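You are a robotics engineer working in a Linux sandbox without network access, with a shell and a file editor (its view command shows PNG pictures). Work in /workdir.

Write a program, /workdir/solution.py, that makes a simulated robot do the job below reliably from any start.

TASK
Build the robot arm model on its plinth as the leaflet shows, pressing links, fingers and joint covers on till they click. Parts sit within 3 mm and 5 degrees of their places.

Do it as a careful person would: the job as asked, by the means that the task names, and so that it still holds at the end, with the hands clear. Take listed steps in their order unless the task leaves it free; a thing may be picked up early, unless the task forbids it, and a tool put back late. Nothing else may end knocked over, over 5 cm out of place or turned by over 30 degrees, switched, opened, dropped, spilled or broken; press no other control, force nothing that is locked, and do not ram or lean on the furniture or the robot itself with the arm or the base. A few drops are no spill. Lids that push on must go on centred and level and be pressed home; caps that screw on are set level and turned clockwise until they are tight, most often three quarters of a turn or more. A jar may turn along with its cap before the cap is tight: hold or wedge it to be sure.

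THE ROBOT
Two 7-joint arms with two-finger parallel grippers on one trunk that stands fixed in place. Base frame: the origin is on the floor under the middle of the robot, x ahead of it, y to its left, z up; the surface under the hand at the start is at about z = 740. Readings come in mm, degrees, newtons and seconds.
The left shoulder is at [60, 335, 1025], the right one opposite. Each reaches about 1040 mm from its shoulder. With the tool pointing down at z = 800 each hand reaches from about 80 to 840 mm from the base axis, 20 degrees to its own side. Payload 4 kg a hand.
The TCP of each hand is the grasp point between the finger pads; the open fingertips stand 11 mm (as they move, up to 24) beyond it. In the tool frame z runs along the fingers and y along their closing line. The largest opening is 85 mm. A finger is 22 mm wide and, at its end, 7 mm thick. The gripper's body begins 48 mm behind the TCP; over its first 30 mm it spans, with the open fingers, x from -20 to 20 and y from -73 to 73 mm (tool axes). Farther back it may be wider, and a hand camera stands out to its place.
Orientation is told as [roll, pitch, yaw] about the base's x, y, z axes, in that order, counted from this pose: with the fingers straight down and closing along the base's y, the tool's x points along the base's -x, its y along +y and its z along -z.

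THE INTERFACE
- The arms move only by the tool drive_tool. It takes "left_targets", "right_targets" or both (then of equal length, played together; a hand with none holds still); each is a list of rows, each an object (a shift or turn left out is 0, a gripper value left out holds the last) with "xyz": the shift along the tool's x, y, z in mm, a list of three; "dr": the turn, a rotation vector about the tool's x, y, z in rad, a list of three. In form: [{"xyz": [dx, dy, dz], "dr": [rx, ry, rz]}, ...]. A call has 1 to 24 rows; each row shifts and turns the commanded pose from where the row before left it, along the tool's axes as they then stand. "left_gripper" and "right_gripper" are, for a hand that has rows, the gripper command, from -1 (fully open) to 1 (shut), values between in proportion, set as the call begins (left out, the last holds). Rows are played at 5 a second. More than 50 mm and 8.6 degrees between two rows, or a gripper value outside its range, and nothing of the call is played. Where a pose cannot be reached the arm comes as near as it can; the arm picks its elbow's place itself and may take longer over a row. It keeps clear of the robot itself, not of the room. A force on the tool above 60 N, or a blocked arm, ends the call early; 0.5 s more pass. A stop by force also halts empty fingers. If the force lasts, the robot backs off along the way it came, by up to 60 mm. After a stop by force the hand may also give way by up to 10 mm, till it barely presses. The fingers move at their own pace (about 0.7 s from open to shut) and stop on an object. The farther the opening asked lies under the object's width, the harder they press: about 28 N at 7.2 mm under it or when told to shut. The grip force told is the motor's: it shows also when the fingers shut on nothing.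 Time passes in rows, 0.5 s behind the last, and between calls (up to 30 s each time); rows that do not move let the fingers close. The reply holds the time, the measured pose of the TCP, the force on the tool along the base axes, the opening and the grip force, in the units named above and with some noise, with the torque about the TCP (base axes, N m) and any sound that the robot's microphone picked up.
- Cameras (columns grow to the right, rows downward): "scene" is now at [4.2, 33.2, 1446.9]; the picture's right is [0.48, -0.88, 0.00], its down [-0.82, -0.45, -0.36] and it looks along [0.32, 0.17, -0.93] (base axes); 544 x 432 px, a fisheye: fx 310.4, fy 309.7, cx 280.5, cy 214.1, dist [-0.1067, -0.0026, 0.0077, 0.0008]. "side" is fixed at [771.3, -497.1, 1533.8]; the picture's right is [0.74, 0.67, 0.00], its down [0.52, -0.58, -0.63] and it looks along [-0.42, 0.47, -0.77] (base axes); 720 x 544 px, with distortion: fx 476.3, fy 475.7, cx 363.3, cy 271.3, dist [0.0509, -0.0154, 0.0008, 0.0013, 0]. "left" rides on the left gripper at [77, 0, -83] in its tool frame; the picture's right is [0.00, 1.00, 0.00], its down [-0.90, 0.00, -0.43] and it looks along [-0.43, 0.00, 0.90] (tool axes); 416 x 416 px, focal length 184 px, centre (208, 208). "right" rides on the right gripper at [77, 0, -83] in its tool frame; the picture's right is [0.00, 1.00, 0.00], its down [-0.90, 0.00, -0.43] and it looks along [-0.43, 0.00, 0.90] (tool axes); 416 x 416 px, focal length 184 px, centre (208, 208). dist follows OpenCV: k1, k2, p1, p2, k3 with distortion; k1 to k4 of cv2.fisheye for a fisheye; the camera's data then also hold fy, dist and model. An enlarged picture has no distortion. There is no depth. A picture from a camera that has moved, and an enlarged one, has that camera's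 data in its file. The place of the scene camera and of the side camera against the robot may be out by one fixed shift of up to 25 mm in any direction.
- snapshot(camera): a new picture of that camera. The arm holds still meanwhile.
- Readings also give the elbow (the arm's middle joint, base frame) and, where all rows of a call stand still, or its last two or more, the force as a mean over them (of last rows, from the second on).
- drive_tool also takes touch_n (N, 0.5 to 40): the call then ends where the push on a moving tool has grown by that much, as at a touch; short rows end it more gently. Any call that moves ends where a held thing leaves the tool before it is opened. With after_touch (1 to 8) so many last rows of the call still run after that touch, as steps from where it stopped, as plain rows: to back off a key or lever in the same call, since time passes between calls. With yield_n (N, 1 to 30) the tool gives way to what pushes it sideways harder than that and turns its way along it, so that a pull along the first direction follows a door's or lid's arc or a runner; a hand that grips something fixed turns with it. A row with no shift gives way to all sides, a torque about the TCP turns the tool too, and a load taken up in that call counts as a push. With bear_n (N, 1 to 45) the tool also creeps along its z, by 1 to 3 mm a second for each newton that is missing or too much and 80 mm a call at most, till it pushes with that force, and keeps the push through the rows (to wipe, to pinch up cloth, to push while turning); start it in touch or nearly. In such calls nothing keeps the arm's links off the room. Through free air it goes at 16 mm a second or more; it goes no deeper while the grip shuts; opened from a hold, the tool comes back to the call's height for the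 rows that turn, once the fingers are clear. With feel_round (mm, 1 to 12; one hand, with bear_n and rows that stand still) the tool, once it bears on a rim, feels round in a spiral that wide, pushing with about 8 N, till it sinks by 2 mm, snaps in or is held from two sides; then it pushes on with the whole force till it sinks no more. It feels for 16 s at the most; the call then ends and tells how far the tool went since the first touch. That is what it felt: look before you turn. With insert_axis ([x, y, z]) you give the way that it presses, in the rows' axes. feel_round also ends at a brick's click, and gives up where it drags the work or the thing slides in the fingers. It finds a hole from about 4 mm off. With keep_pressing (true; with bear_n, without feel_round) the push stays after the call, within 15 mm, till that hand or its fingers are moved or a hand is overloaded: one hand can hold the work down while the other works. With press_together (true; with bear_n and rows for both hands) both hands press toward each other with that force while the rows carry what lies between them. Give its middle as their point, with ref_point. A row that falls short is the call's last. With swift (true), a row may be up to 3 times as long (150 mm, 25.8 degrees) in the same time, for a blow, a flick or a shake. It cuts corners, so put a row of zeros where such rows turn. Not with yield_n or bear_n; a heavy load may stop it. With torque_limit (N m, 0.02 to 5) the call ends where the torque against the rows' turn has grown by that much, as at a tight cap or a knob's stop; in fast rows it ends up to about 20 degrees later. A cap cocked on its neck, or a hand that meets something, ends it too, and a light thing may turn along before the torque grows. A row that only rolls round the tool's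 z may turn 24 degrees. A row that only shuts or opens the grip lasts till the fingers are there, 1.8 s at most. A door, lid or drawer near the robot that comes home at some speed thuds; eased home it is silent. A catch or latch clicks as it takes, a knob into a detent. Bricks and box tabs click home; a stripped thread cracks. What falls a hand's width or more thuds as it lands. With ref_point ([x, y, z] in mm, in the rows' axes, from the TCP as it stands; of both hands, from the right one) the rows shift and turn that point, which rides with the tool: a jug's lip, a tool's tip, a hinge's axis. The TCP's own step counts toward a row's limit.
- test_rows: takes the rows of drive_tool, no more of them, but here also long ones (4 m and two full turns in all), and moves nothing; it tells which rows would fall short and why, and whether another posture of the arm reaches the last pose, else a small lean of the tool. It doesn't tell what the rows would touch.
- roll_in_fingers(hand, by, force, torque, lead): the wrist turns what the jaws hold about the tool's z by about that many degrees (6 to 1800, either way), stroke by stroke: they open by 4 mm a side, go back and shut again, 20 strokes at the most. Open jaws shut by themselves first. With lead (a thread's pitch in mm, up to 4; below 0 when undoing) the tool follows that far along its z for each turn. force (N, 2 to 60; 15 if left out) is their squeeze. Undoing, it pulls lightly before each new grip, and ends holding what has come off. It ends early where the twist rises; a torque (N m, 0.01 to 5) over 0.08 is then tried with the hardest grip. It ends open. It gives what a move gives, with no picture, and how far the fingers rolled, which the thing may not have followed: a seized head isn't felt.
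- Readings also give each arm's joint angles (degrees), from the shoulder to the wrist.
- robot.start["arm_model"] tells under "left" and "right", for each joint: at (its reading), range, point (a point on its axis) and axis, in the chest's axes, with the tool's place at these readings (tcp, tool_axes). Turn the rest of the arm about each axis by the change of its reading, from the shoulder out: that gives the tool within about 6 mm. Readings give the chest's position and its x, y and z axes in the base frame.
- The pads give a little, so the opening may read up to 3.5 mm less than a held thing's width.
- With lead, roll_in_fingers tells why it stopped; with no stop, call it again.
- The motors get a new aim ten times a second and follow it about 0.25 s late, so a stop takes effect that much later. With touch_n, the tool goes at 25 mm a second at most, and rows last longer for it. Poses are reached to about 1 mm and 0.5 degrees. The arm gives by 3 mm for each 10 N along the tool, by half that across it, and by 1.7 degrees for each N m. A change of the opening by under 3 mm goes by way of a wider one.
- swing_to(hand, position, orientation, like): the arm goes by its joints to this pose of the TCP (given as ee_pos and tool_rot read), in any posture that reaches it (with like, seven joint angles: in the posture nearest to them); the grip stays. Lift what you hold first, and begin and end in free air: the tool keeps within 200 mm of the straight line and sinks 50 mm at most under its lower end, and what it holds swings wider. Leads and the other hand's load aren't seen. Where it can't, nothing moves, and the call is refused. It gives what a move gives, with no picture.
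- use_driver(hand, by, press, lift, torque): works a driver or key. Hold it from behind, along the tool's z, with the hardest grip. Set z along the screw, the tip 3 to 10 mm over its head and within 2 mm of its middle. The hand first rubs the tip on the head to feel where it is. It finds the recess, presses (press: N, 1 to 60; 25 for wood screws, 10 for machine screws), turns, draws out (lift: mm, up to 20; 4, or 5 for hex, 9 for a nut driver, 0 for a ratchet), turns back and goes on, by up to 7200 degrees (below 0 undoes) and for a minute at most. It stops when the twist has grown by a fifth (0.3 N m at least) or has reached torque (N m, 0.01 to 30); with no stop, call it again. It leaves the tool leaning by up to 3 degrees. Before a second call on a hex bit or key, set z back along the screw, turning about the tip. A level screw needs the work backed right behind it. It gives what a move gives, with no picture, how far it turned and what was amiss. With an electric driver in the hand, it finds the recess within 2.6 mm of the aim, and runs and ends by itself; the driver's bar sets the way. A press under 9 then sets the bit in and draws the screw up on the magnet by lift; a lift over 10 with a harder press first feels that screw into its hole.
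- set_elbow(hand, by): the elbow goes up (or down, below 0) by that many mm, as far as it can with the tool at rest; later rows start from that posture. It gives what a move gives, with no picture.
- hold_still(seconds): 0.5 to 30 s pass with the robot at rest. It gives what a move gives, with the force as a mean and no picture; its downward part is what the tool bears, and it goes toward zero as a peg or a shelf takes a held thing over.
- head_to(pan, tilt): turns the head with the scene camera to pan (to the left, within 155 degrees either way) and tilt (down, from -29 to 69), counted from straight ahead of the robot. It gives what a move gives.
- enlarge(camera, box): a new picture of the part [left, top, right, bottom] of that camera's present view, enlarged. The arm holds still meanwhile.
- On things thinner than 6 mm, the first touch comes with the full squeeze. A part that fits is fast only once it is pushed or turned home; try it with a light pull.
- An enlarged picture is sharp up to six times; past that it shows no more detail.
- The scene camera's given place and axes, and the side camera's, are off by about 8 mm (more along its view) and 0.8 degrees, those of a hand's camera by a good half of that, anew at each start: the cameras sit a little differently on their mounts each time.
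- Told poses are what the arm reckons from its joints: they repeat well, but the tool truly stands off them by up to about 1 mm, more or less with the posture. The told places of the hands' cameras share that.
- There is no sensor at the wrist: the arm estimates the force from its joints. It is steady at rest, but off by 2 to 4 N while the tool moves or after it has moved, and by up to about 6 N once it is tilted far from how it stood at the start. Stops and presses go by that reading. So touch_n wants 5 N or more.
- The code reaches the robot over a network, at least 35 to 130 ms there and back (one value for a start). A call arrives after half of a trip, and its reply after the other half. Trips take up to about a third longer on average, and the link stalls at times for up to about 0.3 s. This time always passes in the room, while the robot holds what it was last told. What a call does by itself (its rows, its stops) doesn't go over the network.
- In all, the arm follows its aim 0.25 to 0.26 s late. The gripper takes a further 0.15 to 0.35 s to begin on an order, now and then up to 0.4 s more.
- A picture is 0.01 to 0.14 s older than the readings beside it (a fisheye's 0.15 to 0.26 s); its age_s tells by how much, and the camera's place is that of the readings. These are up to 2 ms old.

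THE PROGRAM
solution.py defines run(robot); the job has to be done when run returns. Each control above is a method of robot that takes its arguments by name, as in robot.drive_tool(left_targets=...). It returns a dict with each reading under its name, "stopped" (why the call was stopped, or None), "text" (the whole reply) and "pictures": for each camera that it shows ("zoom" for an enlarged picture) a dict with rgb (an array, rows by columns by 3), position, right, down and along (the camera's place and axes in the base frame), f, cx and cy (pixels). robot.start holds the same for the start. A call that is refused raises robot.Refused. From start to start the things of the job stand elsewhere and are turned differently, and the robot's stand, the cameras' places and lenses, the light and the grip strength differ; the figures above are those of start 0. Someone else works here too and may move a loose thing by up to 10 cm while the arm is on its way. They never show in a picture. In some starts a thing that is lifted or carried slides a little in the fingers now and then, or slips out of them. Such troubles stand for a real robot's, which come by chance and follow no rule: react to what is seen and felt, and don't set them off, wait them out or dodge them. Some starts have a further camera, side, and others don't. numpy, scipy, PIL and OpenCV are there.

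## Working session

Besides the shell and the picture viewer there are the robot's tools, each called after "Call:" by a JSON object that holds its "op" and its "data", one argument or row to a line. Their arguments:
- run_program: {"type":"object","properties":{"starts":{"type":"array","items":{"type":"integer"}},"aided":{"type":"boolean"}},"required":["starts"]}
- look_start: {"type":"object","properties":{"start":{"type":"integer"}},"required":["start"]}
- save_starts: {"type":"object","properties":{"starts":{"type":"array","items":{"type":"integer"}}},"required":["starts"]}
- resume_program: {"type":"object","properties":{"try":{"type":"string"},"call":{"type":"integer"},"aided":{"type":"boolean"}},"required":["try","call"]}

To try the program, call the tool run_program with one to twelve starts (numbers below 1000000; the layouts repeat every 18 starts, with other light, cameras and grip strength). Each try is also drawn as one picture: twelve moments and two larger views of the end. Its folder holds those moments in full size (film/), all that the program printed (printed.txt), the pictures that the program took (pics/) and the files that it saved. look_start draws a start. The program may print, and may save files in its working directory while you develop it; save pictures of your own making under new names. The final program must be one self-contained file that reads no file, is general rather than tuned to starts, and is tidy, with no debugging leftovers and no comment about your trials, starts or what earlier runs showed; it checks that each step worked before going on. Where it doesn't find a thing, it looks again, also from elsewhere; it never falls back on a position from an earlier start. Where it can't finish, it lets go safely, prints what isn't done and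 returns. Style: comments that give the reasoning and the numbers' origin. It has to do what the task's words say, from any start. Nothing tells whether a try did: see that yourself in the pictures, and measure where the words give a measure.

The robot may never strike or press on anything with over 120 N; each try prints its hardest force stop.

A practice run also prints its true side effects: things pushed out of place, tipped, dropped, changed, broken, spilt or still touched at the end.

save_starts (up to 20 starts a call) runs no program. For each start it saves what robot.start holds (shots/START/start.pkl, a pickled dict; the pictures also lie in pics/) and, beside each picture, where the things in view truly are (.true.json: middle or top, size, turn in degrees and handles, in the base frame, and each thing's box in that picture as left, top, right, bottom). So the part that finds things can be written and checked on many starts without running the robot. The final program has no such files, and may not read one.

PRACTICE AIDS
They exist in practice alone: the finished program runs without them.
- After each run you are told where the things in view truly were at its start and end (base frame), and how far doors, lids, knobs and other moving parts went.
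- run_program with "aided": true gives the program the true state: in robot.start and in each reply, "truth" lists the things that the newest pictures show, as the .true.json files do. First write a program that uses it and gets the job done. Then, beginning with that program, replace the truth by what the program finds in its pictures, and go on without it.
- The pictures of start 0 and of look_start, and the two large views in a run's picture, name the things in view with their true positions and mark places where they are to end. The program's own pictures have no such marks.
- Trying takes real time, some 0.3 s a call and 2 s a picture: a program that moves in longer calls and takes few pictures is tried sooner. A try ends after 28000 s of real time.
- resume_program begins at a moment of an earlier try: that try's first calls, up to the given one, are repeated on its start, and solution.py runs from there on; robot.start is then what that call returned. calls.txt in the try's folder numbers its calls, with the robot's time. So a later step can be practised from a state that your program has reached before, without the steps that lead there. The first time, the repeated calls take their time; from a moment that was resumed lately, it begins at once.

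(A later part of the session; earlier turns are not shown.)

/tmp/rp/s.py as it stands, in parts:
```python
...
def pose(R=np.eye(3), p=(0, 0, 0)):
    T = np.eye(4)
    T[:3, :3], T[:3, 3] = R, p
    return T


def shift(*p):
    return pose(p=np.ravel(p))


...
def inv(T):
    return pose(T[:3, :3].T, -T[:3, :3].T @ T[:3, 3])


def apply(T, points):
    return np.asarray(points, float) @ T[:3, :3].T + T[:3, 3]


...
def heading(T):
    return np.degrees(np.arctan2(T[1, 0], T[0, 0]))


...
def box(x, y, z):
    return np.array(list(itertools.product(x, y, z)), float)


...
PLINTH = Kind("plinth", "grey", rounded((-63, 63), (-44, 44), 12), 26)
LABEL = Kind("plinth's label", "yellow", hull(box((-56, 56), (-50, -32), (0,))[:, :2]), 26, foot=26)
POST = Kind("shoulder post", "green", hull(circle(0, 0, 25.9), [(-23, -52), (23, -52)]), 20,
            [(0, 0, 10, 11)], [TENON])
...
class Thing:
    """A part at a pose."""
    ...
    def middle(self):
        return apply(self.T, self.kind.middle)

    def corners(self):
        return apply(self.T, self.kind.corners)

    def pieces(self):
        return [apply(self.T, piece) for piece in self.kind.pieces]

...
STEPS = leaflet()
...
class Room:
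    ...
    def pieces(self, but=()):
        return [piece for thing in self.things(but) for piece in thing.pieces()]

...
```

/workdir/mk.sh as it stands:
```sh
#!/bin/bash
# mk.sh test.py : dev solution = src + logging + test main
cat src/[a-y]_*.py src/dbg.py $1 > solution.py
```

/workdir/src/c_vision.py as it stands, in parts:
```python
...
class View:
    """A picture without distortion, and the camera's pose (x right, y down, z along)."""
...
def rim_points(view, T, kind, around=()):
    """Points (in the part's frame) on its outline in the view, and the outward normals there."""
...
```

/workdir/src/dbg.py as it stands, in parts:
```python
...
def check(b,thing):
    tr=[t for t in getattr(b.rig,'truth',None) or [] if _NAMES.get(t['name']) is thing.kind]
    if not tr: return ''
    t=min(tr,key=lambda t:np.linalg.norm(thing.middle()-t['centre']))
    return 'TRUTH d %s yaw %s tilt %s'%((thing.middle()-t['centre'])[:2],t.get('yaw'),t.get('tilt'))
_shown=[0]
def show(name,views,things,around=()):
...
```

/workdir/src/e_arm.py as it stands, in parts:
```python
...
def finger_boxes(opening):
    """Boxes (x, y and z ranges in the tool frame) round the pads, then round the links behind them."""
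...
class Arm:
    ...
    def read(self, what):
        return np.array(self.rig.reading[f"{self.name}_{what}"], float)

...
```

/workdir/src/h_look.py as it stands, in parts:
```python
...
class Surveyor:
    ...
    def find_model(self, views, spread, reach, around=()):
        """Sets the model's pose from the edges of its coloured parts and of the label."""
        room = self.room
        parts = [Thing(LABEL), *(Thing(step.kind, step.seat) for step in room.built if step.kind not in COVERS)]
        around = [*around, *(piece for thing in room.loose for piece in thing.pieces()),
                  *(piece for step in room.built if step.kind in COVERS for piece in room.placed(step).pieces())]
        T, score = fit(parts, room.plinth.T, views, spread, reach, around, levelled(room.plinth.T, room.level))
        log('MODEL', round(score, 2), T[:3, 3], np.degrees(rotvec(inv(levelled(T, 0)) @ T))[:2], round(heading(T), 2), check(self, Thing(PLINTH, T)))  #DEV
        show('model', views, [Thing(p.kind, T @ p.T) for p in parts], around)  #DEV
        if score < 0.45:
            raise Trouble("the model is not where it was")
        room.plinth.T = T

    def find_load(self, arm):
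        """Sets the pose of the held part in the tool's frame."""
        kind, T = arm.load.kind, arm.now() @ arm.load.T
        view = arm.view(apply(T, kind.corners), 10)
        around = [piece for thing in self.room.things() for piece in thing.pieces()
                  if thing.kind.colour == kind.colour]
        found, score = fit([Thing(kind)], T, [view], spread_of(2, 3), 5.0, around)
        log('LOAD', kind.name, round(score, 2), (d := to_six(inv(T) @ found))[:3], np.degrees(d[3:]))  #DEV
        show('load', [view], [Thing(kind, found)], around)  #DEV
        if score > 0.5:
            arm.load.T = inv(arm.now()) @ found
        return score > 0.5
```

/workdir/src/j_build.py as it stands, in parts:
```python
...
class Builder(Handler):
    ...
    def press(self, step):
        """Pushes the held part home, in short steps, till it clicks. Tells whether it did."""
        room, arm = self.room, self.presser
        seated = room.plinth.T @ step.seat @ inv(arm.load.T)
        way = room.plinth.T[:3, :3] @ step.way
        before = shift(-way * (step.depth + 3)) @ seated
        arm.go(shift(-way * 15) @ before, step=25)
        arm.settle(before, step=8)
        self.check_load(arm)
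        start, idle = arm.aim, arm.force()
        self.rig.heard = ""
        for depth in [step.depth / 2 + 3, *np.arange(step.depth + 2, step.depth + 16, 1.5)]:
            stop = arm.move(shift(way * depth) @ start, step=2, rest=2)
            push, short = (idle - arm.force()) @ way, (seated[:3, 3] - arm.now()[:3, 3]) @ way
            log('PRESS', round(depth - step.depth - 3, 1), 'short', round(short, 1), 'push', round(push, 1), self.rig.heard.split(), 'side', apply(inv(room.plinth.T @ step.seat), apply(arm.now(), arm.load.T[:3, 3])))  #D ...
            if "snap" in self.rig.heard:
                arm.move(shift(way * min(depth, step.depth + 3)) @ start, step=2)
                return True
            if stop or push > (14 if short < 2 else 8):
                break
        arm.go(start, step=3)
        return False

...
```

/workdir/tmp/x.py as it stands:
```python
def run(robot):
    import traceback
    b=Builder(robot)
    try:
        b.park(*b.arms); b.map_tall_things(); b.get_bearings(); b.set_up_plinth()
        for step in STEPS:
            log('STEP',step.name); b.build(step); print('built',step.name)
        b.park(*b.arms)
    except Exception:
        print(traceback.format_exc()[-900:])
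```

```bash
cd /workdir && python3 mont.py tmp/m.png 2 800 1.0 runs/012_start0/v001_model_119.jpg runs/012_start0/v002_load_121.jpg runs/012_start0/v004_model_125.jpg runs/012_start0/v007_model_148.jpg; cat mont.py; ls runs/012_start0/film
```

```text
import sys,pickle,cv2,numpy as np
def load(f):
    if f.endswith('.pkl'): return pickle.load(open(f,'rb'))['rgb'][...,::-1].copy()
    return cv2.imread(f)
def mont(fs,out,cols=3,size=416,gamma=1.0,flip=False):
    ims=[]
    for f in fs:
        im=load(f) if isinstance(f,str) else f
        if flip: im=im[::-1,::-1]
        s=size/max(im.shape[:2]); im=cv2.resize(im,None,fx=s,fy=s,interpolation=cv2.INTER_CUBIC if s>1 else cv2.INTER_AREA)
        im=(255*(im/255.)**gamma).astype(np.uint8)
        c=np.zeros((size,size,3),np.uint8); c[:im.shape[0],:im.shape[1]]=im[:size,:size]
        if isinstance(f,str): cv2.putText(c,f.split('/')[-1].split('.')[0],(3,14),0,0.5,(255,0,255),1)
        ims.append(c)
    while len(ims)%cols: ims.append(np.zeros_like(ims[0]))
    cv2.imwrite(out,np.vstack([np.hstack(ims[i:i+cols]) for i in range(0,len(ims),cols)]))
if __name__=='__main__':
    mont(sys.argv[5:],sys.argv[1],int(sys.argv[2]),int(sys.argv[3]),float(sys.argv[4]))
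00_0s.png
01_18s.png
02_40s.png
03_57s.png
04_82s.png
05_106s.png
06_130s.png
07_166s.png
08_200s.png
09_237s.png
10_295s.png
11_331s.png
```

View /workdir/tmp/m.png

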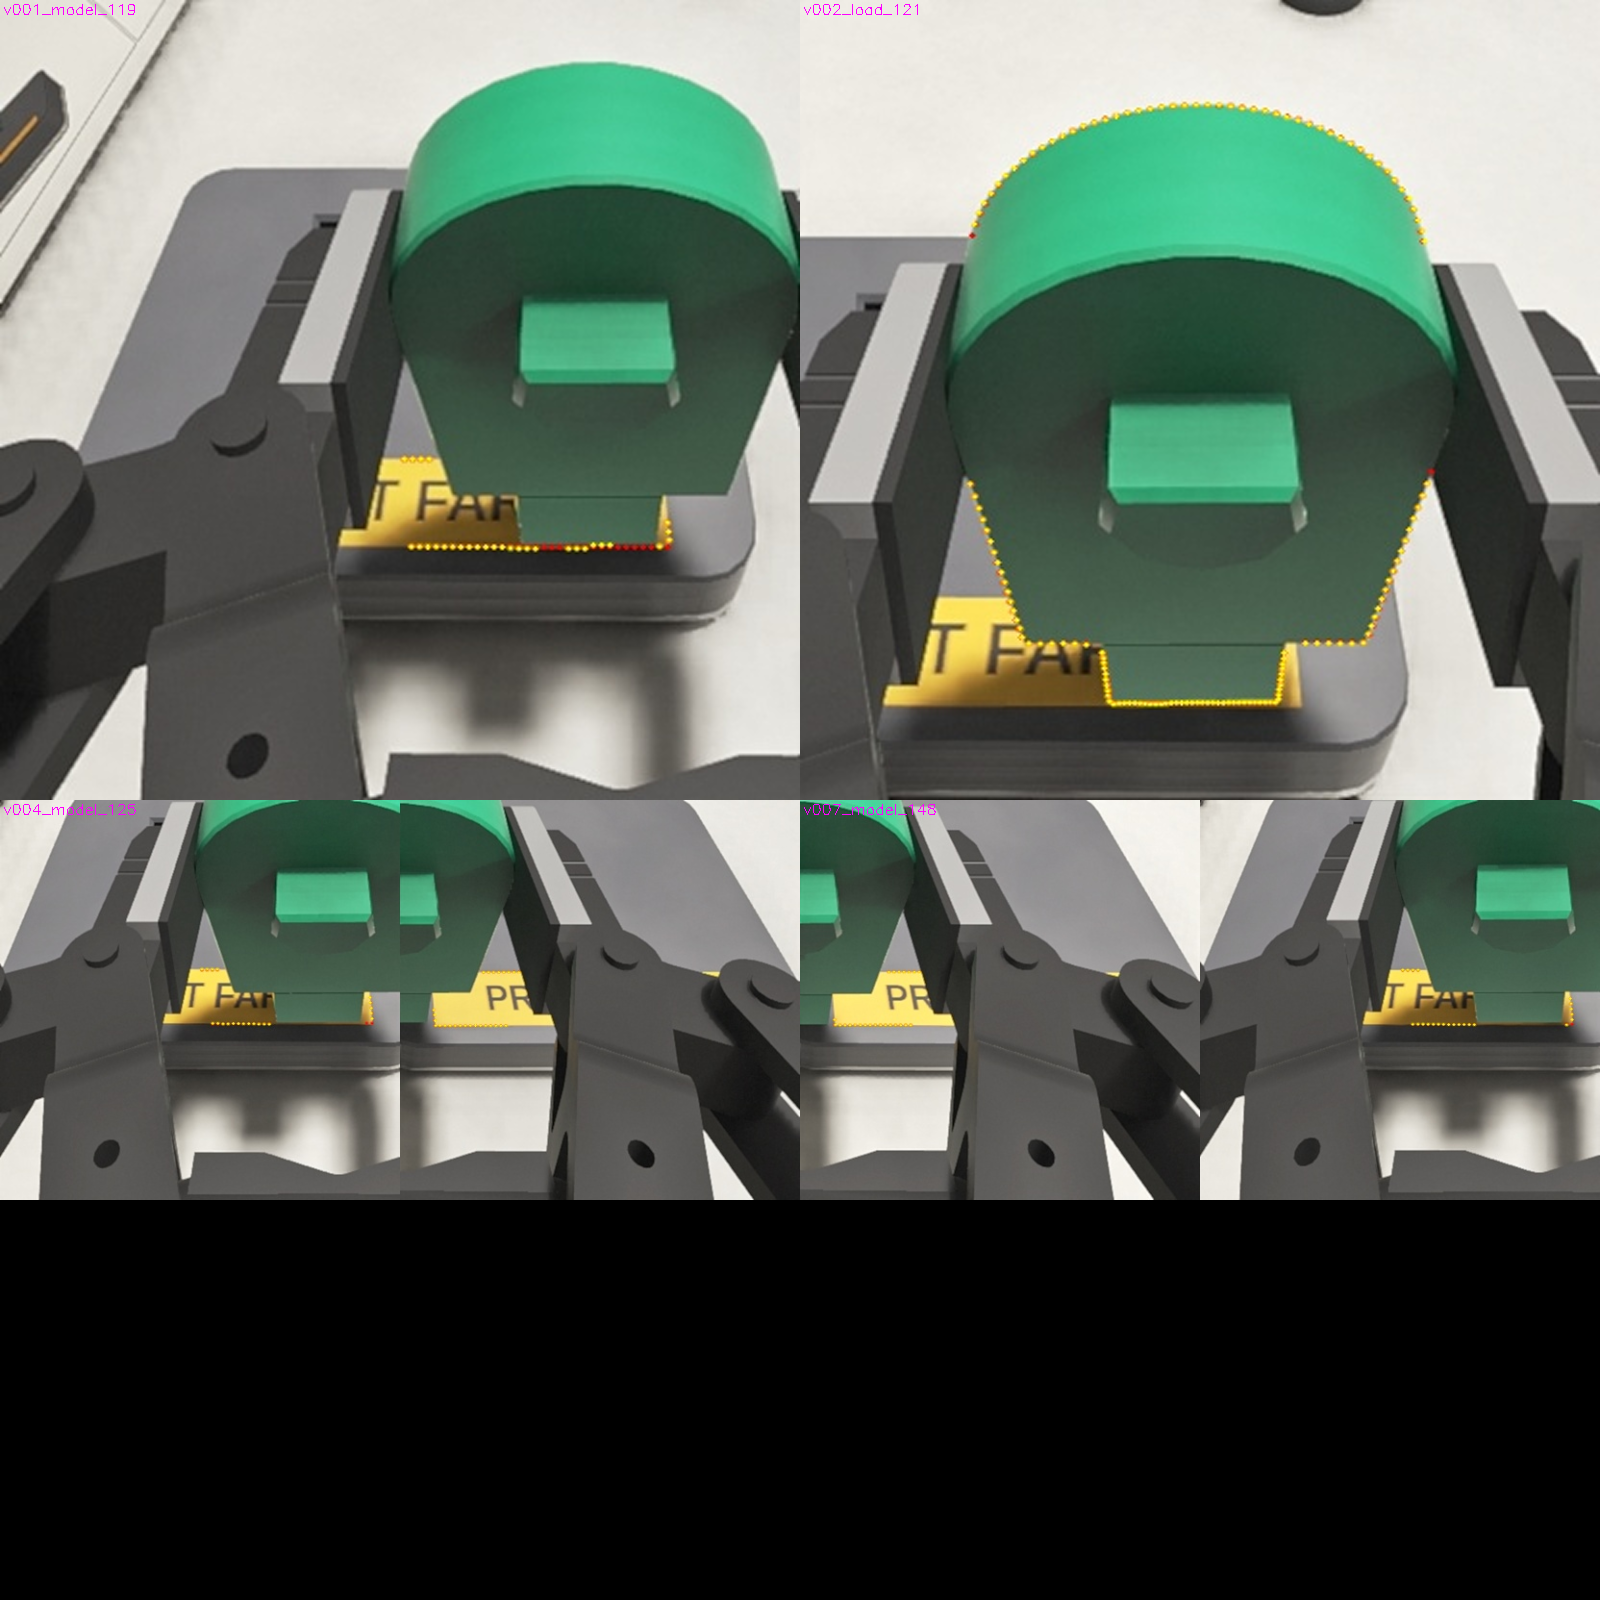

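```bash
cd /workdir
python3 - <<'E'
import re
p='src/j_build.py'; s=open(p).read()
s=s.replace('''            if "snap" in self.rig.heard:
''','''            if "snap" in self.rig.heard or (step.host is None and short < 3 and push > 7):
''')
open(p,'w').write(s)
p='src/dbg.py'; s=open(p).read()
s=s.replace("""    t=min(tr,key=lambda t:np.linalg.norm(thing.middle()-t['centre']))
    return 'TRUTH d %s yaw %s tilt %s'%((thing.middle()-t['centre'])[:2],t.get('yaw'),t.get('tilt'))""","""    c=apply(thing.T,(thing.kind.corners.min(0)+thing.kind.corners.max(0))/2)
    t=min(tr,key=lambda t:np.linalg.norm(c-t['centre']))
    return 'TRUTH d %s yaw %s tilt %s'%((c-t['centre']).round(1),t.get('yaw'),t.get('tilt'))""")
open(p,'w').write(s)
p='src/h_look.py'; s=open(p).read()
s=s.replace("round(heading(T), 2), check(self, Thing(PLINTH, T)))","round(heading(T), 2), check(self, Thing(parts[-1].kind if room.built else PLINTH, T @ parts[-1].T)))")
s=s.replace("np.degrees(d[3:]))  #DEV\n        show('load'","np.degrees(d[3:]), check(self, Thing(kind, found)))  #DEV\n        show('load'")
open(p,'w').write(s)
E
./mk.sh tmp/x.py
```

```text
(no output)
```

Call:
{"op": "run_program", "data": {
  "starts": [0,1],
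  "aided": true
}}

```text
start 0: the program ran to its end; ended at 185 s after 98 calls; force stops 0; side effects: none; picture: runs/013_start0/film.png
truly, at the start (base frame, mm): model plinth middle [476.0, 7.0, 753.0], turned -89.0 degrees; shoulder post middle [599.0, -57.0, 755.0], turned 15.0 degrees; upper arm link middle [349.0, 302.0, 753.0], turned -47.0 degrees; forearm link middle [330.0, 85.0, 752.0], turned -136.0 degrees; gripper body middle [302.0, -147.0, 751.0], turned 51.0 degrees; gripper finger middle [690.0, -250.0, 746.0], turned -21.0 degrees; gripper finger middle [346.0, -299.0, 746.0], turned -86.0 degrees; large joint cover middle [250.0, -321.0, 746.0], turned 21.0 degrees; medium joint cover middle [457.0, -121.0, 746.0], turned 99.0 degrees; small joint cover middle [481.0, -234.0, 746.0], turned -62.0 degrees; robot model leaflet middle [765.0, 7.0, 873.0], turned -92.0 degrees
truly, at the end (base frame, mm): model plinth middle [475.0, 7.0, 753.0], turned -89.0 degrees; shoulder post middle [599.0, -57.0, 755.0], turned 15.0 degrees; upper arm link middle [349.0, 302.0, 753.0], turned -47.0 degrees; forearm link middle [330.0, 85.0, 752.0], turned -136.0 degrees; gripper body middle [302.0, -147.0, 751.0], turned 51.0 degrees; gripper finger middle [690.0, -250.0, 746.0], turned -21.0 degrees; gripper finger middle [346.0, -299.0, 746.0], turned -86.0 degrees; large joint cover middle [250.0, -321.0, 746.0], turned 21.0 degrees; medium joint cover middle [457.0, -121.0, 746.0], turned 99.0 degrees; small joint cover middle [481.0, -234.0, 746.0], turned -62.0 degrees; robot model leaflet middle [765.0, 7.0, 873.0], turned -92.0 degrees
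Traceback (most recent call last):
  File "solution.py", line 1560, in run
    b.park(*b.arms); b.map_tall_things(); b.get_bearings(); b.set_up_plinth()
                                                            ~~~~~~~~~~~~~~~^^
  File "solution.py", line 1398, in set_up_plinth
    self.carry(self.room.plinth, lambda _: [self.site])
    ~~~~~~~~~~^^^^^^^^^^^^^^^^^^^^^^^^^^^^^^^^^^^^^^^^^
  File "solution.py", line 1287, in carry
    if self.take(arm, thing, hold):
       ~~~~~~~~~^^^^^^^^^^^^^^^^^^
  File "solution.py", line 1240, in take
    self.check_load(arm)
    ~~~~~~~~~~~~~~~^^^^^
  File "solution.py", line 1246, in check_load
    raise Trouble(f"the {name} slipped out of the fingers")
<run_path>.Trouble: the plinth slipped out of the fingers

start 1: the program ran to its end; ended at 371 s after 241 calls; force stops 0; side effects: none; picture: runs/013_start1/film.png
truly, at the start (base frame, mm): model plinth middle [545.0, 96.0, 753.0], turned -144.0 degrees; shoulder post middle [352.0, 45.0, 755.0], turned -103.0 degrees; upper arm link middle [451.0, 333.0, 753.0], turned 135.0 degrees; forearm link middle [603.0, 377.0, 752.0], turned -77.0 degrees; gripper body middle [444.0, -94.0, 751.0], turned -165.0 degrees; gripper finger middle [620.0, -180.0, 746.0], turned -99.0 degrees; gripper finger middle [375.0, -99.0, 746.0], turned 156.0 degrees; large joint cover middle [303.0, -154.0, 746.0], turned -119.0 degrees; medium joint cover middle [409.0, 204.0, 746.0], turned -33.0 degrees; small joint cover middle [507.0, -201.0, 746.0], turned 164.0 degrees; orange t-shirt middle [503.0, -416.0, 756.0], its own corners (two of the hem, then the upper outer ends) [[363.0, -507.0, 742.0], [474.0, -379.0, 741.0], [523.0, -384.0, 745.0], [305.0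, -437.0, 749.0]], the middle of its top edge [492.0, -310.0, 743.0], 33% lying open
truly, at the end (base frame, mm): model plinth middle [531.0, 30.0, 753.0], turned 180.0 degrees; shoulder post middle [549.0, 11.0, 795.0], turned 180.0 degrees; upper arm link middle [564.0, 30.0, 862.0], turned 180.0 degrees; forearm link middle [531.0, 47.0, 916.0], turned 180.0 degrees; gripper body middle [444.0, -94.0, 751.0], turned -165.0 degrees; gripper finger middle [620.0, -180.0, 746.0], turned -99.0 degrees; gripper finger middle [375.0, -99.0, 746.0], turned 156.0 degrees; large joint cover middle [303.0, -154.0, 746.0], turned -119.0 degrees; medium joint cover middle [409.0, 204.0, 746.0], turned -33.0 degrees; small joint cover middle [507.0, -201.0, 746.0], turned 164.0 degrees; robot model leaflet middle [800.0, 23.0, 873.0], turned -90.0 degrees; orange t-shirt middle [503.0, -416.0, 756.0], its own corners (two of the hem, then the upper outer ends) [[363.0, -507.0, 742.0], [474.0, -379.0, 741.0], [523.0, -384.0, 745.0], [305.0, -437.0, 749.0]], the middle of its top edge [492.0, -310.0, 743.0], 33% lying open
built shoulder post
built upper arm
Traceback (most recent call last):
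  File "solution.py", line 1562, in run
    log('STEP',step.name); b.build(step); print('built',step.name)
                           ~~~~~~~^^^^^^
  File "solution.py", line 1501, in build
    self.find_model([view], spread_of((6, 6, 1), (0.2, 0.2, 3)), 6.0)
    ~~~~~~~~~~~~~~~^^^^^^^^^^^^^^^^^^^^^^^^^^^^^^^^^^^^^^^^^^^^^^^^^^
  File "solution.py", line 1168, in find_model
    raise Trouble("the model is not where it was")
<run_path>.Trouble: the model is not where it was
```

```bash
cd /workdir && grep -v '^   #' runs/013_start1/log.txt | cut -c1-170 | sed -n '5,$p'; echo; tail -7 runs/013_start0/log.txt | cut -c1-260; ls runs/013_start1/*.jpg | xargs -n1 basename | tr '\n' ' '
```

```text
BEARINGS [-13.9   15.21  12.39] 740.5785485223993
SITE [530.    30.   740.58] 180.0
CARRY plinth left 0 0 [545.08  96.7  753.54] -> [530.    30.   753.58] -36
LOOK plinth 22 [545.13  95.56 753.58] -142.9 moved 2.8 TRUTH d [ 0.1 -0.4  0.6] yaw -144.0 tilt 0
LOOK plinth 22 [529.76  29.31 753.58] -179.4 moved 2.2 TRUTH d [-1.2 -0.7  0.6] yaw 180.0 tilt 0
STEP shoulder post
LOOK shoulder post 22 [351.38  45.64 750.58] -102.4 moved 1.1 TRUTH d [-0.6  0.6  1.1] yaw -103.0 tilt 0
MODEL 1.0 [529.56  30.84 740.38] [-0. -0.] 179.92 TRUTH d [-1.4  0.8  0.4] yaw 180.0 tilt 0
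LOAD shoulder post 1.0 [-0.55 -1.23 -0.64] [-0.21  0.03  0.76] TRUTH d [-0.4 -0.1 -0.9] yaw 180.0 tilt 90
LOAD shoulder post 0.97 [-0.02  0.09 -0.22] [ 0.04 -0.31  0.22] TRUTH d [-0.5  0.1 -1.1] yaw 180.0 tilt 90
MODEL 0.76 [529.11  30.96 741.35] [0.06 0.1 ] 179.29 TRUTH d [-1.9  1.   1.4] yaw 180.0 tilt 0
PRESS -10.0 short 9.7 push -0.0 [] side [-0.43  9.84 -0.63]
PRESS -1.0 short 1.5 push 1.8 [] side [-0.61  1.69 -0.53]
PRESS 0.5 short -0.8 push 1.1 [] side [-0.76 -0.71 -0.71]
PRESS 2.0 short -1.9 push 2.2 [] side [-0.61 -1.76 -0.42]
PRESS 3.5 short -2.4 push 4.8 [] side [-0.71 -2.22 -0.42]
PRESS 5.0 short -2.1 push 6.5 [] side [-0.86 -1.97 -0.61]
PRESS 6.5 short -2.2 push 9.7 [] side [-0.91 -2.02 -0.52]
MODEL 0.85 [529.59  29.87 738.84] [ 0.   -0.71] 179.59 TRUTH d [-0.9 -0.8 -1.4] yaw -180.0 tilt 90
STEP upper arm
LOOK upper arm 22 [453.23 332.71 748.58] 135.9 moved 3.7 TRUTH d [ 2.2 -0.3  0.6] yaw 135.0 tilt 0
MODEL 0.75 [529.46  29.71 737.59] [ 0.08 -0.57] 179.72 TRUTH d [-1.1 -0.8 -2.6] yaw -180.0 tilt 90
LOAD upper arm 0.84 [-0.71 -0.59 -0.09] [-0.02 -0.73 -0.25] TRUTH d [ 1.7 -0.2 -1.1] yaw 179.0 tilt 90
LOAD upper arm 0.79 [ 0.47  0.13 -0.06] [0.09 1.06 0.34] TRUTH d [ 1.2  0.9 -1.6] yaw 179.0 tilt 90
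MODEL 0.47 [528.79  30.51 738.99] [ 0.96 -0.33] -179.37 TRUTH d [-1.7  1.1 -0.8] yaw -180.0 tilt 90
PRESS -5.5 short 5.9 push -1.1 [] side [-0.43  0.17  5.87]
PRESS -1.0 short 1.0 push -0.8 [] side [-0.18  0.29  0.97]
PRESS 0.5 short -0.0 push 0.2 [] side [-0.26  0.76 -0.03]
PRESS 2.0 short -1.1 push 1.2 [] side [-0.25  0.34 -1.12]
PRESS 3.5 short -2.3 push 2.6 [] side [-0.63  0.88 -2.33]
PRESS 5.0 short -2.1 push 4.7 ['snap'] side [-0.71  0.24 -2.08]
MODEL 0.59 [530.26  29.68 738.83] [ 0.3  -0.35] -180.0 TRUTH d [ 0.5 -2.7 -1.4] yaw 180.0 tilt 92
STEP forearm
LOOK forearm 22 [603.88 377.82 747.58] -75.8 moved 3.9 TRUTH d [0.9 0.8 0.1] yaw -77.0 tilt 0
MODEL 0.6 [527.09  30.36 739.66] [ 0.3  -0.94] -179.16 TRUTH d [-1.4 -1.5 -0.9] yaw 180.0 tilt 92
LOAD forearm 0.77 [ 1.04  0.18 -0.28] [0.67 1.29 0.14] TRUTH d [-1.2 -0.6  1. ] yaw -179.0 tilt 90
LOAD forearm 0.78 [0.31 0.28 0.4 ] [-1.29 -0.07 -0.27] TRUTH d [-1.4  0.1  1.6] yaw -179.0 tilt 90
MODEL 0.68 [530.44  26.38 741.95] [ 0.34 -0.4 ] -176.22 TRUTH d [ 0.9 -3.6  1.7] yaw 180.0 tilt 92
PRESS -5.0 short 8.5 push 7.1 [] side [-1.86  0.61  8.47]
PRESS -1.0 short 6.4 push 9.3 [] side [-2.91  0.7   6.41]
LOAD forearm 0.82 [-0.01  0.53 -0.43] [-0.2  -0.12 -0.07] TRUTH d [-0.4 -0.2  1.5] yaw -176.0 tilt 91
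LOAD forearm 0.77 [-0.24 -0.56  0.04] [ 0.16 -0.11  0.07] TRUTH d [-0.4 -1.1  1.5] yaw -176.0 tilt 90
MODEL 0.66 [531.81  24.4  741.91] [ 0.54 -0.19] -176.3 TRUTH d [ 1.8 -4.3  1.8] yaw 179.0 tilt 91
PRESS -5.0 short 5.2 push 0.8 [] side [ 0.17 -0.61  5.2 ]
PRESS -1.0 short 2.5 push 3.1 [] side [-0.38 -0.62  2.46]
PRESS 0.5 short 1.5 push 4.2 [] side [-0.78 -0.69  1.53]
PRESS 2.0 short 1.1 push 6.0 [] side [-0.78 -0.63  1.15]
PRESS 3.5 short 0.3 push 7.0 [] side [-1.42 -0.48  0.3 ]
PRESS 5.0 short -0.7 push 8.7 [] side [-1.59 -0.59 -0.7 ]
PRESS 6.5 short -1.2 push 9.1 [] side [-1.86 -0.49 -1.22]
PRESS 8.0 short -2.0 push 10.1 ['snap'] side [-2.29 -0.63 -1.96]
MODEL 0.44 [528.79  27.62 738.19] [0.27 0.49] -178.89 TRUTH d [-3.  -7.   1.1] yaw 180.0 tilt 92

   #92 176.9 swing r 0  [521.6, 26.2, 845.7] [0.2, 0.0, -89.2] F [-1.0, -0.1, 0.4] w 85.1 0.1 q [17, 55, -45, 71, 39, 68, 28]  
   #93 178.5 drive r 1 {'right_gripper': 0.39} [521.3, 26.1, 846.5] [0.3, 0.1, -89.2] F [0.4, -0.2, -0.6] w 25.6 0.0 q [17, 55, -45, 71, 39, 68, 28]  
LOOK plinth 22 [474.91   7.51 753.14] -89.3 moved 0.9 TRUTH d [-1.1  0.5  0.1] yaw -89.0 tilt 0
   #95 180.4 drive r 4  [520.4, 26.0, 806.0] [0.1, 0.0, -89.2] F [-1.6, -1.3, 0.7] w 25.6 0.0 q [17, 58, -43, 73, 40, 64, 27]  
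   #96 182.4 drive r 2 {'touch_n': 9} [521.0, 26.0, 776.2] [0.1, 0.0, -89.2] F [-0.1, -0.1, 1.5] w 25.6 0.1 q [18, 60, -42, 74, 42, 60, 26]  
   #97 183.9 drive r 1 {'right_gripper': 1.0} [521.4, 26.1, 776.4] [0.1, 0.0, -89.2] F [0.3, -0.4, 1.4] w 19.5 27.7 q [18, 60, -42, 74, 42, 60, 26]  
   #98 185.3 drive r 4  [520.4, 25.9, 821.6] [0.1, 0.0, -89.2] F [-1.4, -0.1, 0.3] w 0.0 22.5 q [17, 57, -44, 73, 40, 66, 27]  
v001_model_111.jpg v002_load_113.jpg v003_load_116.jpg v004_model_117.jpg v005_model_135.jpg v006_model_149.jpg v007_load_158.jpg v008_load_161.jpg v009_model_162.jpg v010_model_180.jpg v011_model_195.jpg v012_load_205.jpg v013_load_208.jpg v014_model_209.jpg v015_load_220.jpg v016_load_223.jpg v017_model_224.jpg v018_model_241.jpg 
```

```bash
cd /workdir && R=runs/013_start1; python3 - <<'E'
import cv2,numpy as np
R='runs/013_start1/'
L=lambda n:cv2.imread(R+n+'.jpg')
rows=[np.hstack([L('v007_load_158'),L('v009_model_162')]),np.hstack([L('v012_load_205'),L('v014_model_209')]),np.hstack([L('v010_model_180'),L('v011_model_195'),L('v018_model_241')])]
im=np.vstack(rows); print(im.shape); cv2.imwrite('tmp/m.png',im)
E
```

```text
(1248, 1248, 3)
```

View /workdir/tmp/m.png

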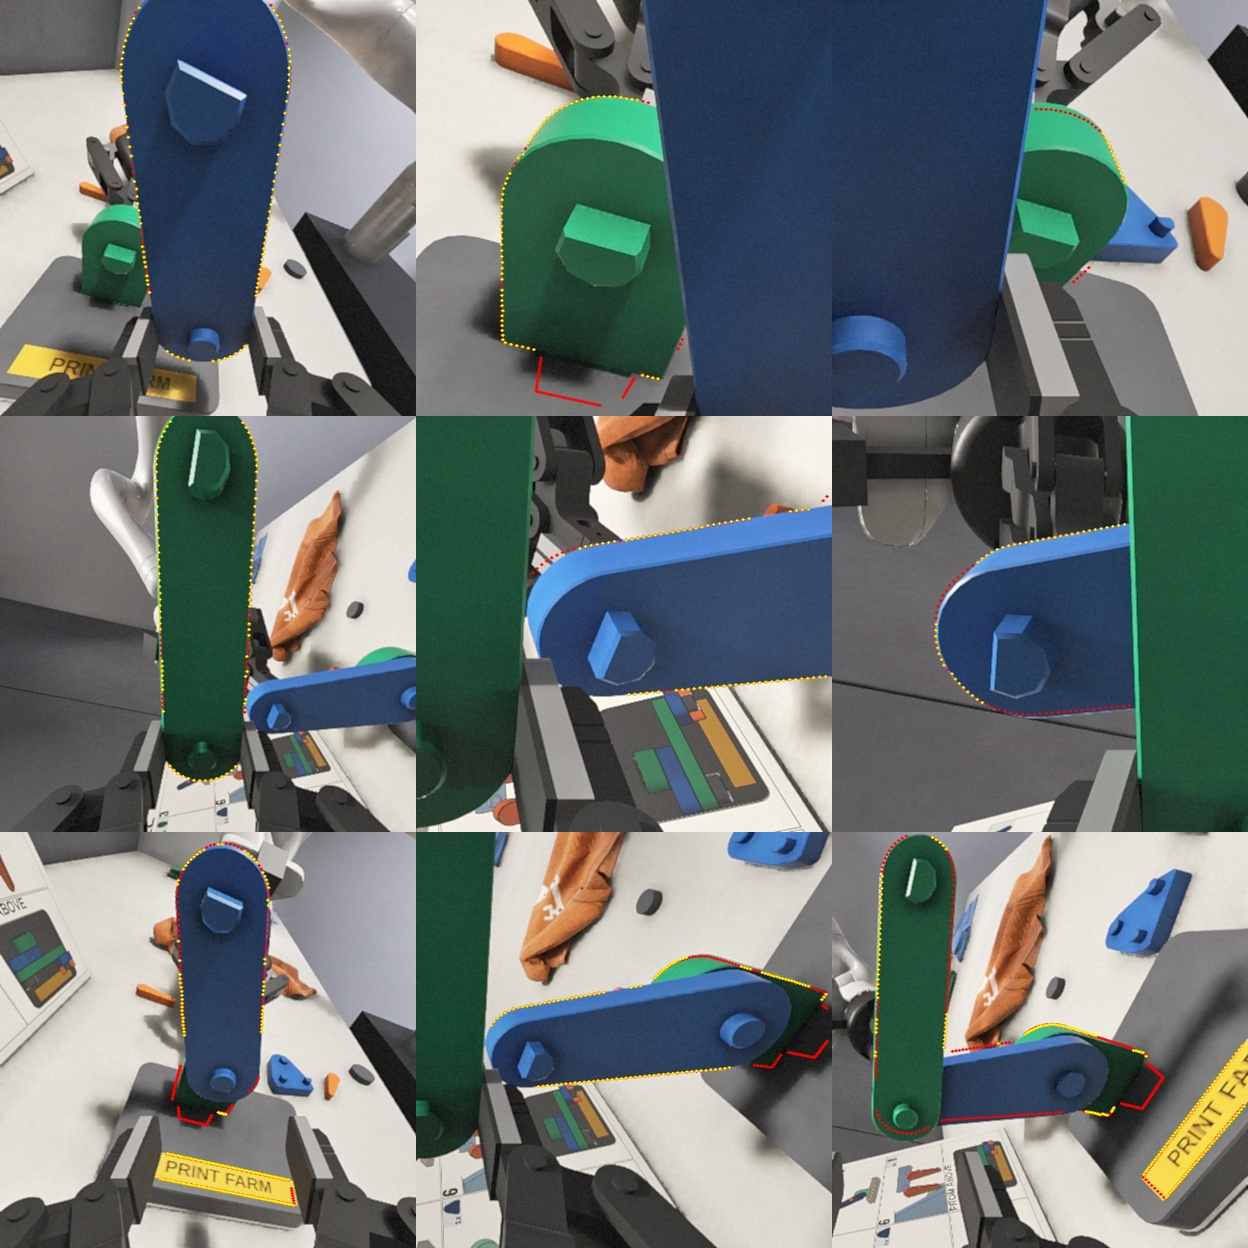

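```bash
cd /workdir && ls tmp pics | head -80; ls runs | tr '\n' ' '; ls runs/002_start0/pics | head -30 | tr '\n' ' '
```

```text
pics:

tmp:
a.png
b.png
ba.pkl
ba.py
fits.pkl
m.png
r2.py
scene0.png
scene1.png
t.py
x.py
002_start0 003_start0 004_start0 005_start0 006_start0 007_start0 008_start0 009_start0 009_start11 009_start14 009_start4 009_start9 010_start0 011_start0 012_start0 012_start1 013_start0 013_start1 000_left.json 000_left.png 000_right.json 000_right.png 000_scene.json 000_scene.png 000_side.json 000_side.png 003_left.json 003_left.png 004_zoom.json 004_zoom.png 005_zoom.json 005_zoom.png 006_zoom.json 006_zoom.png 007_zoom.json 007_zoom.png 008_zoom.json 008_zoom.png 009_zoom.json 009_zoom.png 010_zoom.json 010_zoom.png 014_scene.json 014_scene.png 015_zoom.json 015_zoom.png 
```

```bash
cd /workdir && python3 mont.py tmp/m.png 4 400 1.0 runs/002_start0/pics/0{04,05,06,07,08,09,10,15}_zoom.png
```

```text
(no output)
```

View /workdir/tmp/m.png

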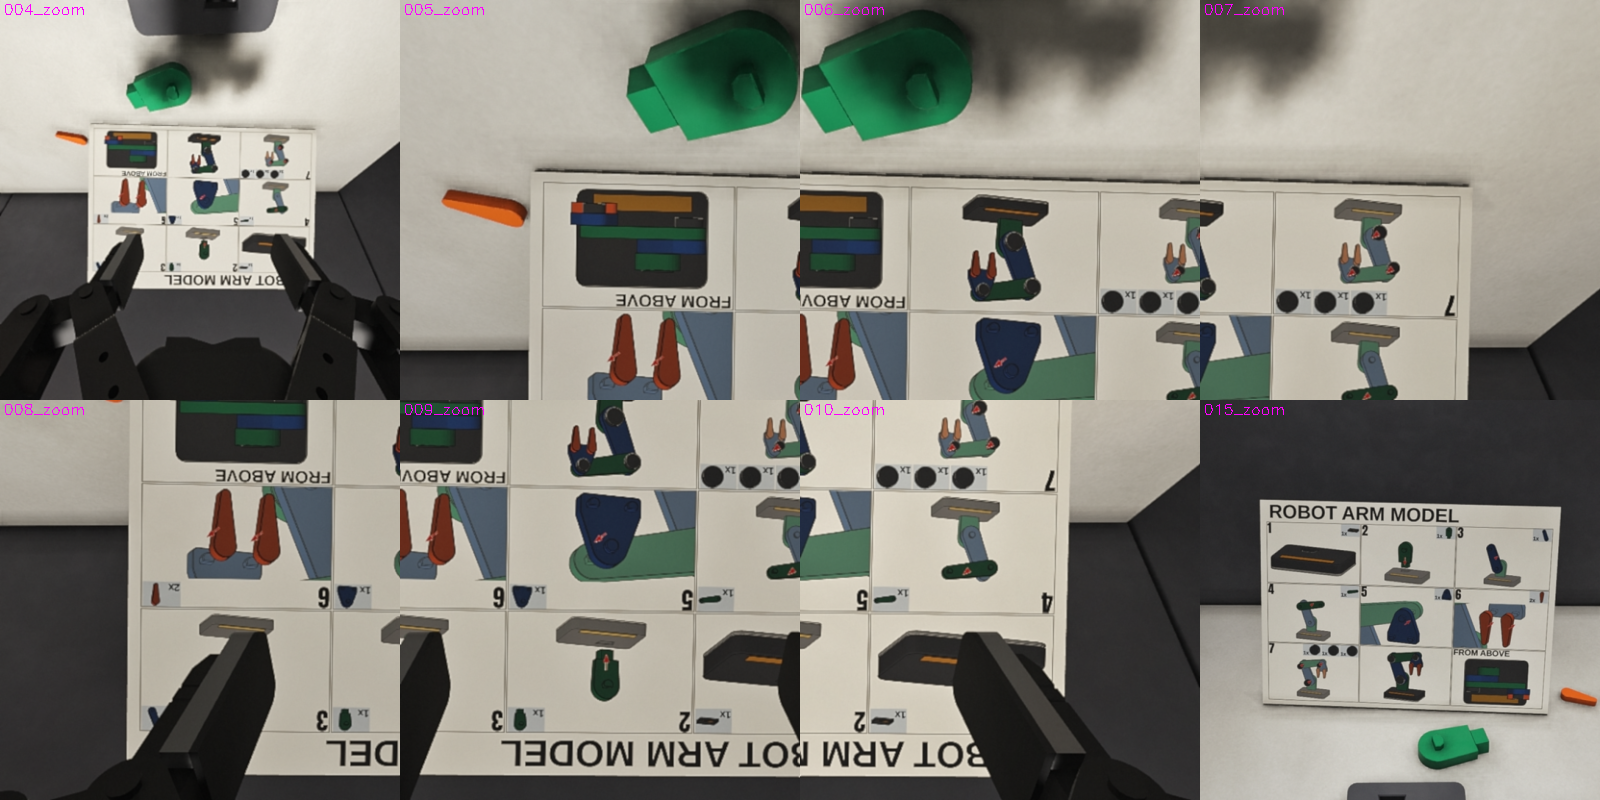

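```bash
cd /workdir && cat lib.py replay.py | head -90; cat > tmp/vis.py <<'E'
import sys,glob; sys.path.insert(0,'/workdir')
src=''.join(open(f).read() for f in sorted(glob.glob('/workdir/src/[a-y]_*.py')))
exec(src)
mount=pose(np.array([[0,1,0],[-0.9,0,-0.43],[-0.43,0,0.9]]).T,(77,0,-83))
mount[:3,:3]=Rotation.from_matrix(mount[:3,:3]).as_matrix()
def vis(k,off):
    step=STEPS[k]; tool=shift(off)@step.seat@step.hold.G; C=tool@mount
    v=View(dict(rgb=np.zeros((832,832,3)),position=C[:3,3],right=C[:3,0],down=C[:3,1],along=C[:3,2],f=368,cx=416,cy=416))
    held=Thing(step.kind,shift(off)@step.seat)
    host=Thing(LABEL) if k==0 else Thing(step.host.kind,step.host.seat)
    others=[p for s in STEPS[:k] if s is not step.host and s.seat[1,3]<=host.T[1,3] for p in Thing(s.kind,s.seat).pieces()]
    def n(hid):
        v.hidden=hid
        p,_=rim_points(v,host.T,host.kind,others)
        if k==0: return len(p)
        return (np.linalg.norm(apply(inv(step.seat)@host.T,p)[:,:2],axis=1)<35).sum()
    a=n([]); b=n([apply(tool,box(*r)) for r in finger_boxes(step.hold.width)]+held.pieces())
    return round(100*b/max(a,1))
for k,step in enumerate(STEPS):
    side=X if abs(np.sin(np.radians(step.hold.side)))>0.7 else Z
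    print(step.name)
    for back,up in (((75,45),(75,30),(120,30),(170,30),(0,30),(30,30)) if k==0 else ((35,0),(35,15),(35,-15),(45,0),(45,15),(70,0))):
        print('  back',back,'up',up,[(s,vis(k,s*side-back*Y+up*Z)) for s in (-100,-85,-70,-55,55,70,85,100)])
E
python3 tmp/vis.py | sed 's/[(),]//g'
```

```text
import glob
exec(''.join(open(f).read() for f in sorted(glob.glob('/workdir/src/[a-y]_*.py'))))
import pickle,time
from mont import mont
np.set_printoptions(precision=2,suppress=True,linewidth=170)
def mkview(d,err=None): return View(d,d['err'] if err is None else err,d['hidden'])
def overlay(v,T,k,around=(),reach=0.6):
    im=(255*(v.rgb[...,::-1]/255)**.7).astype(np.uint8).copy(); S=2
    im=cv2.resize(im,None,fx=S,fy=S,interpolation=cv2.INTER_CUBIC)
    pts,_=rim_points(v,T,k,around)
    for u in v.project(apply(T,pts)): cv2.circle(im,tuple(np.round((u*S+.5)*16).astype(int).tolist()),24,(0,0,255),-1,cv2.LINE_AA,4)
    p,n,e,_=match(v,T,k,reach,around)
    if len(p):
      r=np.sum((v.project(apply(T,p))-e)*n,1)
      for u,x in zip(e,r): cv2.circle(im,tuple(np.round((u*S+.5)*16).astype(int).tolist()),20,(0,255,255) if abs(x)<1 else (255,0,255),-1,cv2.LINE_AA,4)
    return im
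NAMES={"model plinth":PLINTH,"shoulder post":POST,"upper arm link":UPPER,"forearm link":FORE,"gripper body":BODY,"gripper finger":FINGER,"large joint cover":LARGE,"medium joint cover":MEDIUM,"small joint cover":SMALL}
def truth_things(truth):
    return [Thing(NAMES[t['name']],shift(t['centre'][0],t['centre'][1],740)@turn(Z,t['yaw'])@shift(-NAMES[t['name']].middle*(1,1,0))) for t in truth if t['name'] in NAMES]
def draw(v,things,im=None,col=(0,0,255)):
    im=v.rgb[...,::-1].astype(np.uint8).copy() if im is None else im
    for t in things:
        for p in t.pieces(): cv2.polylines(im,[cv2.convexHull(np.round(v.project(p)).astype(np.int32))],True,col,1)
    return im
import json
def loadpic(f):
    f=f[:-4] if f.endswith('.png') else f
    d=json.load(open(f+'.json')); d['rgb']=cv2.imread(f+'.png')[...,::-1].copy(); return d
def log(*a): print(*a)
def check(*a): return ''
def show(*a): pass
"""replay.py RUN [main.py]: runs src offline on a run's recorded replies, till the calls differ."""
import sys,pickle,os,cv2,numpy as np,glob
class End(BaseException): pass
class Replay:
    class Refused(Exception): pass
    def __init__(s,run,stop=None):
        s.recs=[]; s.stop=stop
        with open(run+'/rec.pkl','rb') as f:
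            while True:
                try: s.recs.append(pickle.load(f))
                except EOFError: break
        s.start=s.dec(s.recs[0][2]); s.k=0
    def dec(s,r): return dict(r,pictures={k:dict(p,rgb=cv2.imdecode(p['rgb'],1)) for k,p in r['pictures'].items()})
    def __getattr__(s,name):
        def f(**a):
            s.k+=1
            if s.k>=len(s.recs) or s.recs[s.k][0]!=name or s.k==s.stop: raise End('call %d: %s vs %s'%(s.k,name,s.recs[s.k][0] if s.k<len(s.recs) else 'end'))
            r=s.recs[s.k][2]
            if isinstance(r,str): raise s.Refused(r)
            return s.dec(r)
        return f
def replay(run,main=None,stop=None):
    R=Replay(os.path.abspath(run),stop)
    src=''.join(open(f).read() for f in sorted(glob.glob('/workdir/src/[a-y]_*.py')))+open('/workdir/src/dbg.py').read()+open(main or '/workdir/tmp/x.py').read()
    os.system('rm -rf /tmp/rp; mkdir -p /tmp/rp'); os.chdir('/tmp/rp'); open('s.py','w').write(src)
    g={'__name__':'s'}; exec(compile(src,'/tmp/rp/s.py','exec'),g); g['_rec']=lambda *a:None
    fr={}
    try: g['run'](R)
    except End as e:
        print('END',e); tb=e.__traceback__
        while tb: fr[tb.tb_frame.f_code.co_name]=dict(tb.tb_frame.f_locals); tb=tb.tb_next
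    os.chdir('/workdir'); return g,fr
if __name__=='__main__': replay(*sys.argv[1:])
shoulder post
  back 75 up 45 [-100 20 -85 7 -70 9 -55 14 55 17 70 12 85 13 100 12]
  back 75 up 30 [-100 31 -85 20 -70 11 -55 11 55 13 70 11 85 11 100 7]
  back 120 up 30 [-100 67 -85 55 -70 44 -55 32 55 7 70 15 85 27 100 39]
  back 170 up 30 [-100 100 -85 92 -70 80 -55 68 55 39 70 51 85 63 100 75]
  back 0 up 30 [-100 0 -85 0 -70 0 -55 0 55 0 70 0 85 0 100 0]
  back 30 up 30 [-100 0 -85 0 -70 0 -55 0 55 0 70 0 85 0 100 0]
upper arm
  back 35 up 0 [-100 100 -85 100 -70 80 -55 61 55 51 70 78 85 100 100 100]
  back 35 up 15 [-100 95 -85 86 -70 67 -55 48 55 57 70 98 85 100 100 100]
  back 35 up -15 [-100 100 -85 100 -70 88 -55 70 55 47 70 65 85 100 100 100]
  back 45 up 0 [-100 100 -85 94 -70 76 -55 63 55 48 70 70 85 100 100 100]
  back 45 up 15 [-100 96 -85 84 -70 65 -55 53 55 51 70 83 85 100 100 100]
  back 70 up 0 [-100 100 -85 83 -70 69 -55 57 55 41 70 57 85 92 100 100]
forearm
  back 35 up 0 [-100 100 -85 100 -70 100 -55 83 55 66 70 88 85 100 100 100]
  back 35 up 15 [-100 100 -85 100 -70 83 -55 60 55 88 70 100 85 100 100 100]
  back 35 up -15 [-100 100 -85 100 -70 100 -55 100 55 35 70 66 85 88 100 100]
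  back 45 up 0 [-100 100 -85 100 -70 100 -55 87 55 59 70 92 85 100 100 100]
  back 45 up 15 [-100 100 -85 100 -70 87 -55 65 55 92 70 100 85 100 100 100]
  back 70 up 0 [-100 100 -85 100 -70 100 -55 81 55 67 70 100 85 100 100 100]
gripper body
  back 35 up 0 [-100 100 -85 100 -70 100 -55 100 55 66 70 70 85 100 100 100]
  back 35 up 15 [-100 100 -85 100 -70 100 -55 88 55 70 70 100 85 100 100 100]
  back 35 up -15 [-100 100 -85 100 -70 100 -55 100 55 49 70 66 85 70 100 100]
  back 45 up 0 [-100 100 -85 100 -70 100 -55 100 55 66 70 77 85 100 100 100]
  back 45 up 15 [-100 100 -85 100 -70 100 -55 100 55 77 70 100 85 100 100 100]
  back 70 up 0 [-100 100 -85 100 -70 100 -55 100 55 76 70 84 85 100 100 100]
inner finger
  back 35 up 0 [-100 100 -85 100 -70 100 -55 100 55 100 70 100 85 100 100 100]
  back 35 up 15 [-100 100 -85 100 -70 100 -55 100 55 100 70 100 85 100 100 100]
  back 35 up -15 [-100 100 -85 100 -70 100 -55 100 55 100 70 100 85 100 100 100]
  back 45 up 0 [-100 100 -85 100 -70 100 -55 100 55 100 70 100 85 100 100 100]
  back 45 up 15 [-100 100 -85 100 -70 100 -55 100 55 100 70 100 85 100 100 100]
  back 70 up 0 [-100 100 -85 100 -70 100 -55 100 55 100 70 100 85 100 100 100]
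outer finger
  back 35 up 0 [-100 100 -85 100 -70 100 -55 100 55 100 70 100 85 100 100 100]
  back 35 up 15 [-100 100 -85 100 -70 100 -55 100 55 100 70 100 85 100 100 100]
  back 35 up -15 [-100 100 -85 100 -70 100 -55 100 55 100 70 100 85 100 100 100]
  back 45 up 0 [-100 100 -85 100 -70 100 -55 100 55 100 70 100 85 100 100 100]
  back 45 up 15 [-100 100 -85 100 -70 100 -55 100 55 100 70 100 85 100 100 100]
  back 70 up 0 [-100 100 -85 100 -70 100 -55 100 55 100 70 100 85 100 100 100]
small cover
  back 35 up 0 [-100 100 -85 100 -70 100 -55 95 55 96 70 100 85 100 100 100]
  back 35 up 15 [-100 100 -85 100 -70 94 -55 87 55 87 70 94 85 100 100 100]
  back 35 up -15 [-100 100 -85 100 -70 100 -55 100 55 100 70 100 85 100 100 100]
  back 45 up 0 [-100 100 -85 100 -70 100 -55 100 55 100 70 100 85 100 100 100]
  back 45 up 15 [-100 100 -85 100 -70 100 -55 87 55 88 70 100 85 100 100 100]
  back 70 up 0 [-100 100 -85 100 -70 100 -55 100 55 100 70 100 85 100 100 100]
medium cover
  back 35 up 0 [-100 100 -85 100 -70 100 -55 100 55 89 70 100 85 100 100 100]
  back 35 up 15 [-100 100 -85 100 -70 100 -55 75 55 72 70 87 85 100 100 100]
  back 35 up -15 [-100 100 -85 100 -70 100 -55 100 55 100 70 100 85 100 100 100]
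  back 45 up 0 [-100 100 -85 100 -70 100 -55 100 55 100 70 100 85 100 100 100]
  back 45 up 15 [-100 100 -85 100 -70 100 -55 83 55 72 70 96 85 100 100 100]
  back 70 up 0 [-100 100 -85 100 -70 100 -55 100 55 100 70 100 85 100 100 100]
large cover
  back 35 up 0 [-100 100 -85 100 -70 100 -55 100 55 100 70 100 85 100 100 100]
  back 35 up 15 [-100 100 -85 100 -70 100 -55 75 55 78 70 100 85 100 100 100]
  back 35 up -15 [-100 100 -85 100 -70 100 -55 100 55 100 70 100 85 100 100 100]
  back 45 up 0 [-100 100 -85 100 -70 100 -55 100 55 100 70 100 85 100 100 100]
  back 45 up 15 [-100 100 -85 100 -70 100 -55 92 55 92 70 100 85 100 100 100]
  back 70 up 0 [-100 100 -85 100 -70 100 -55 100 55 100 70 100 85 100 100 100]
```

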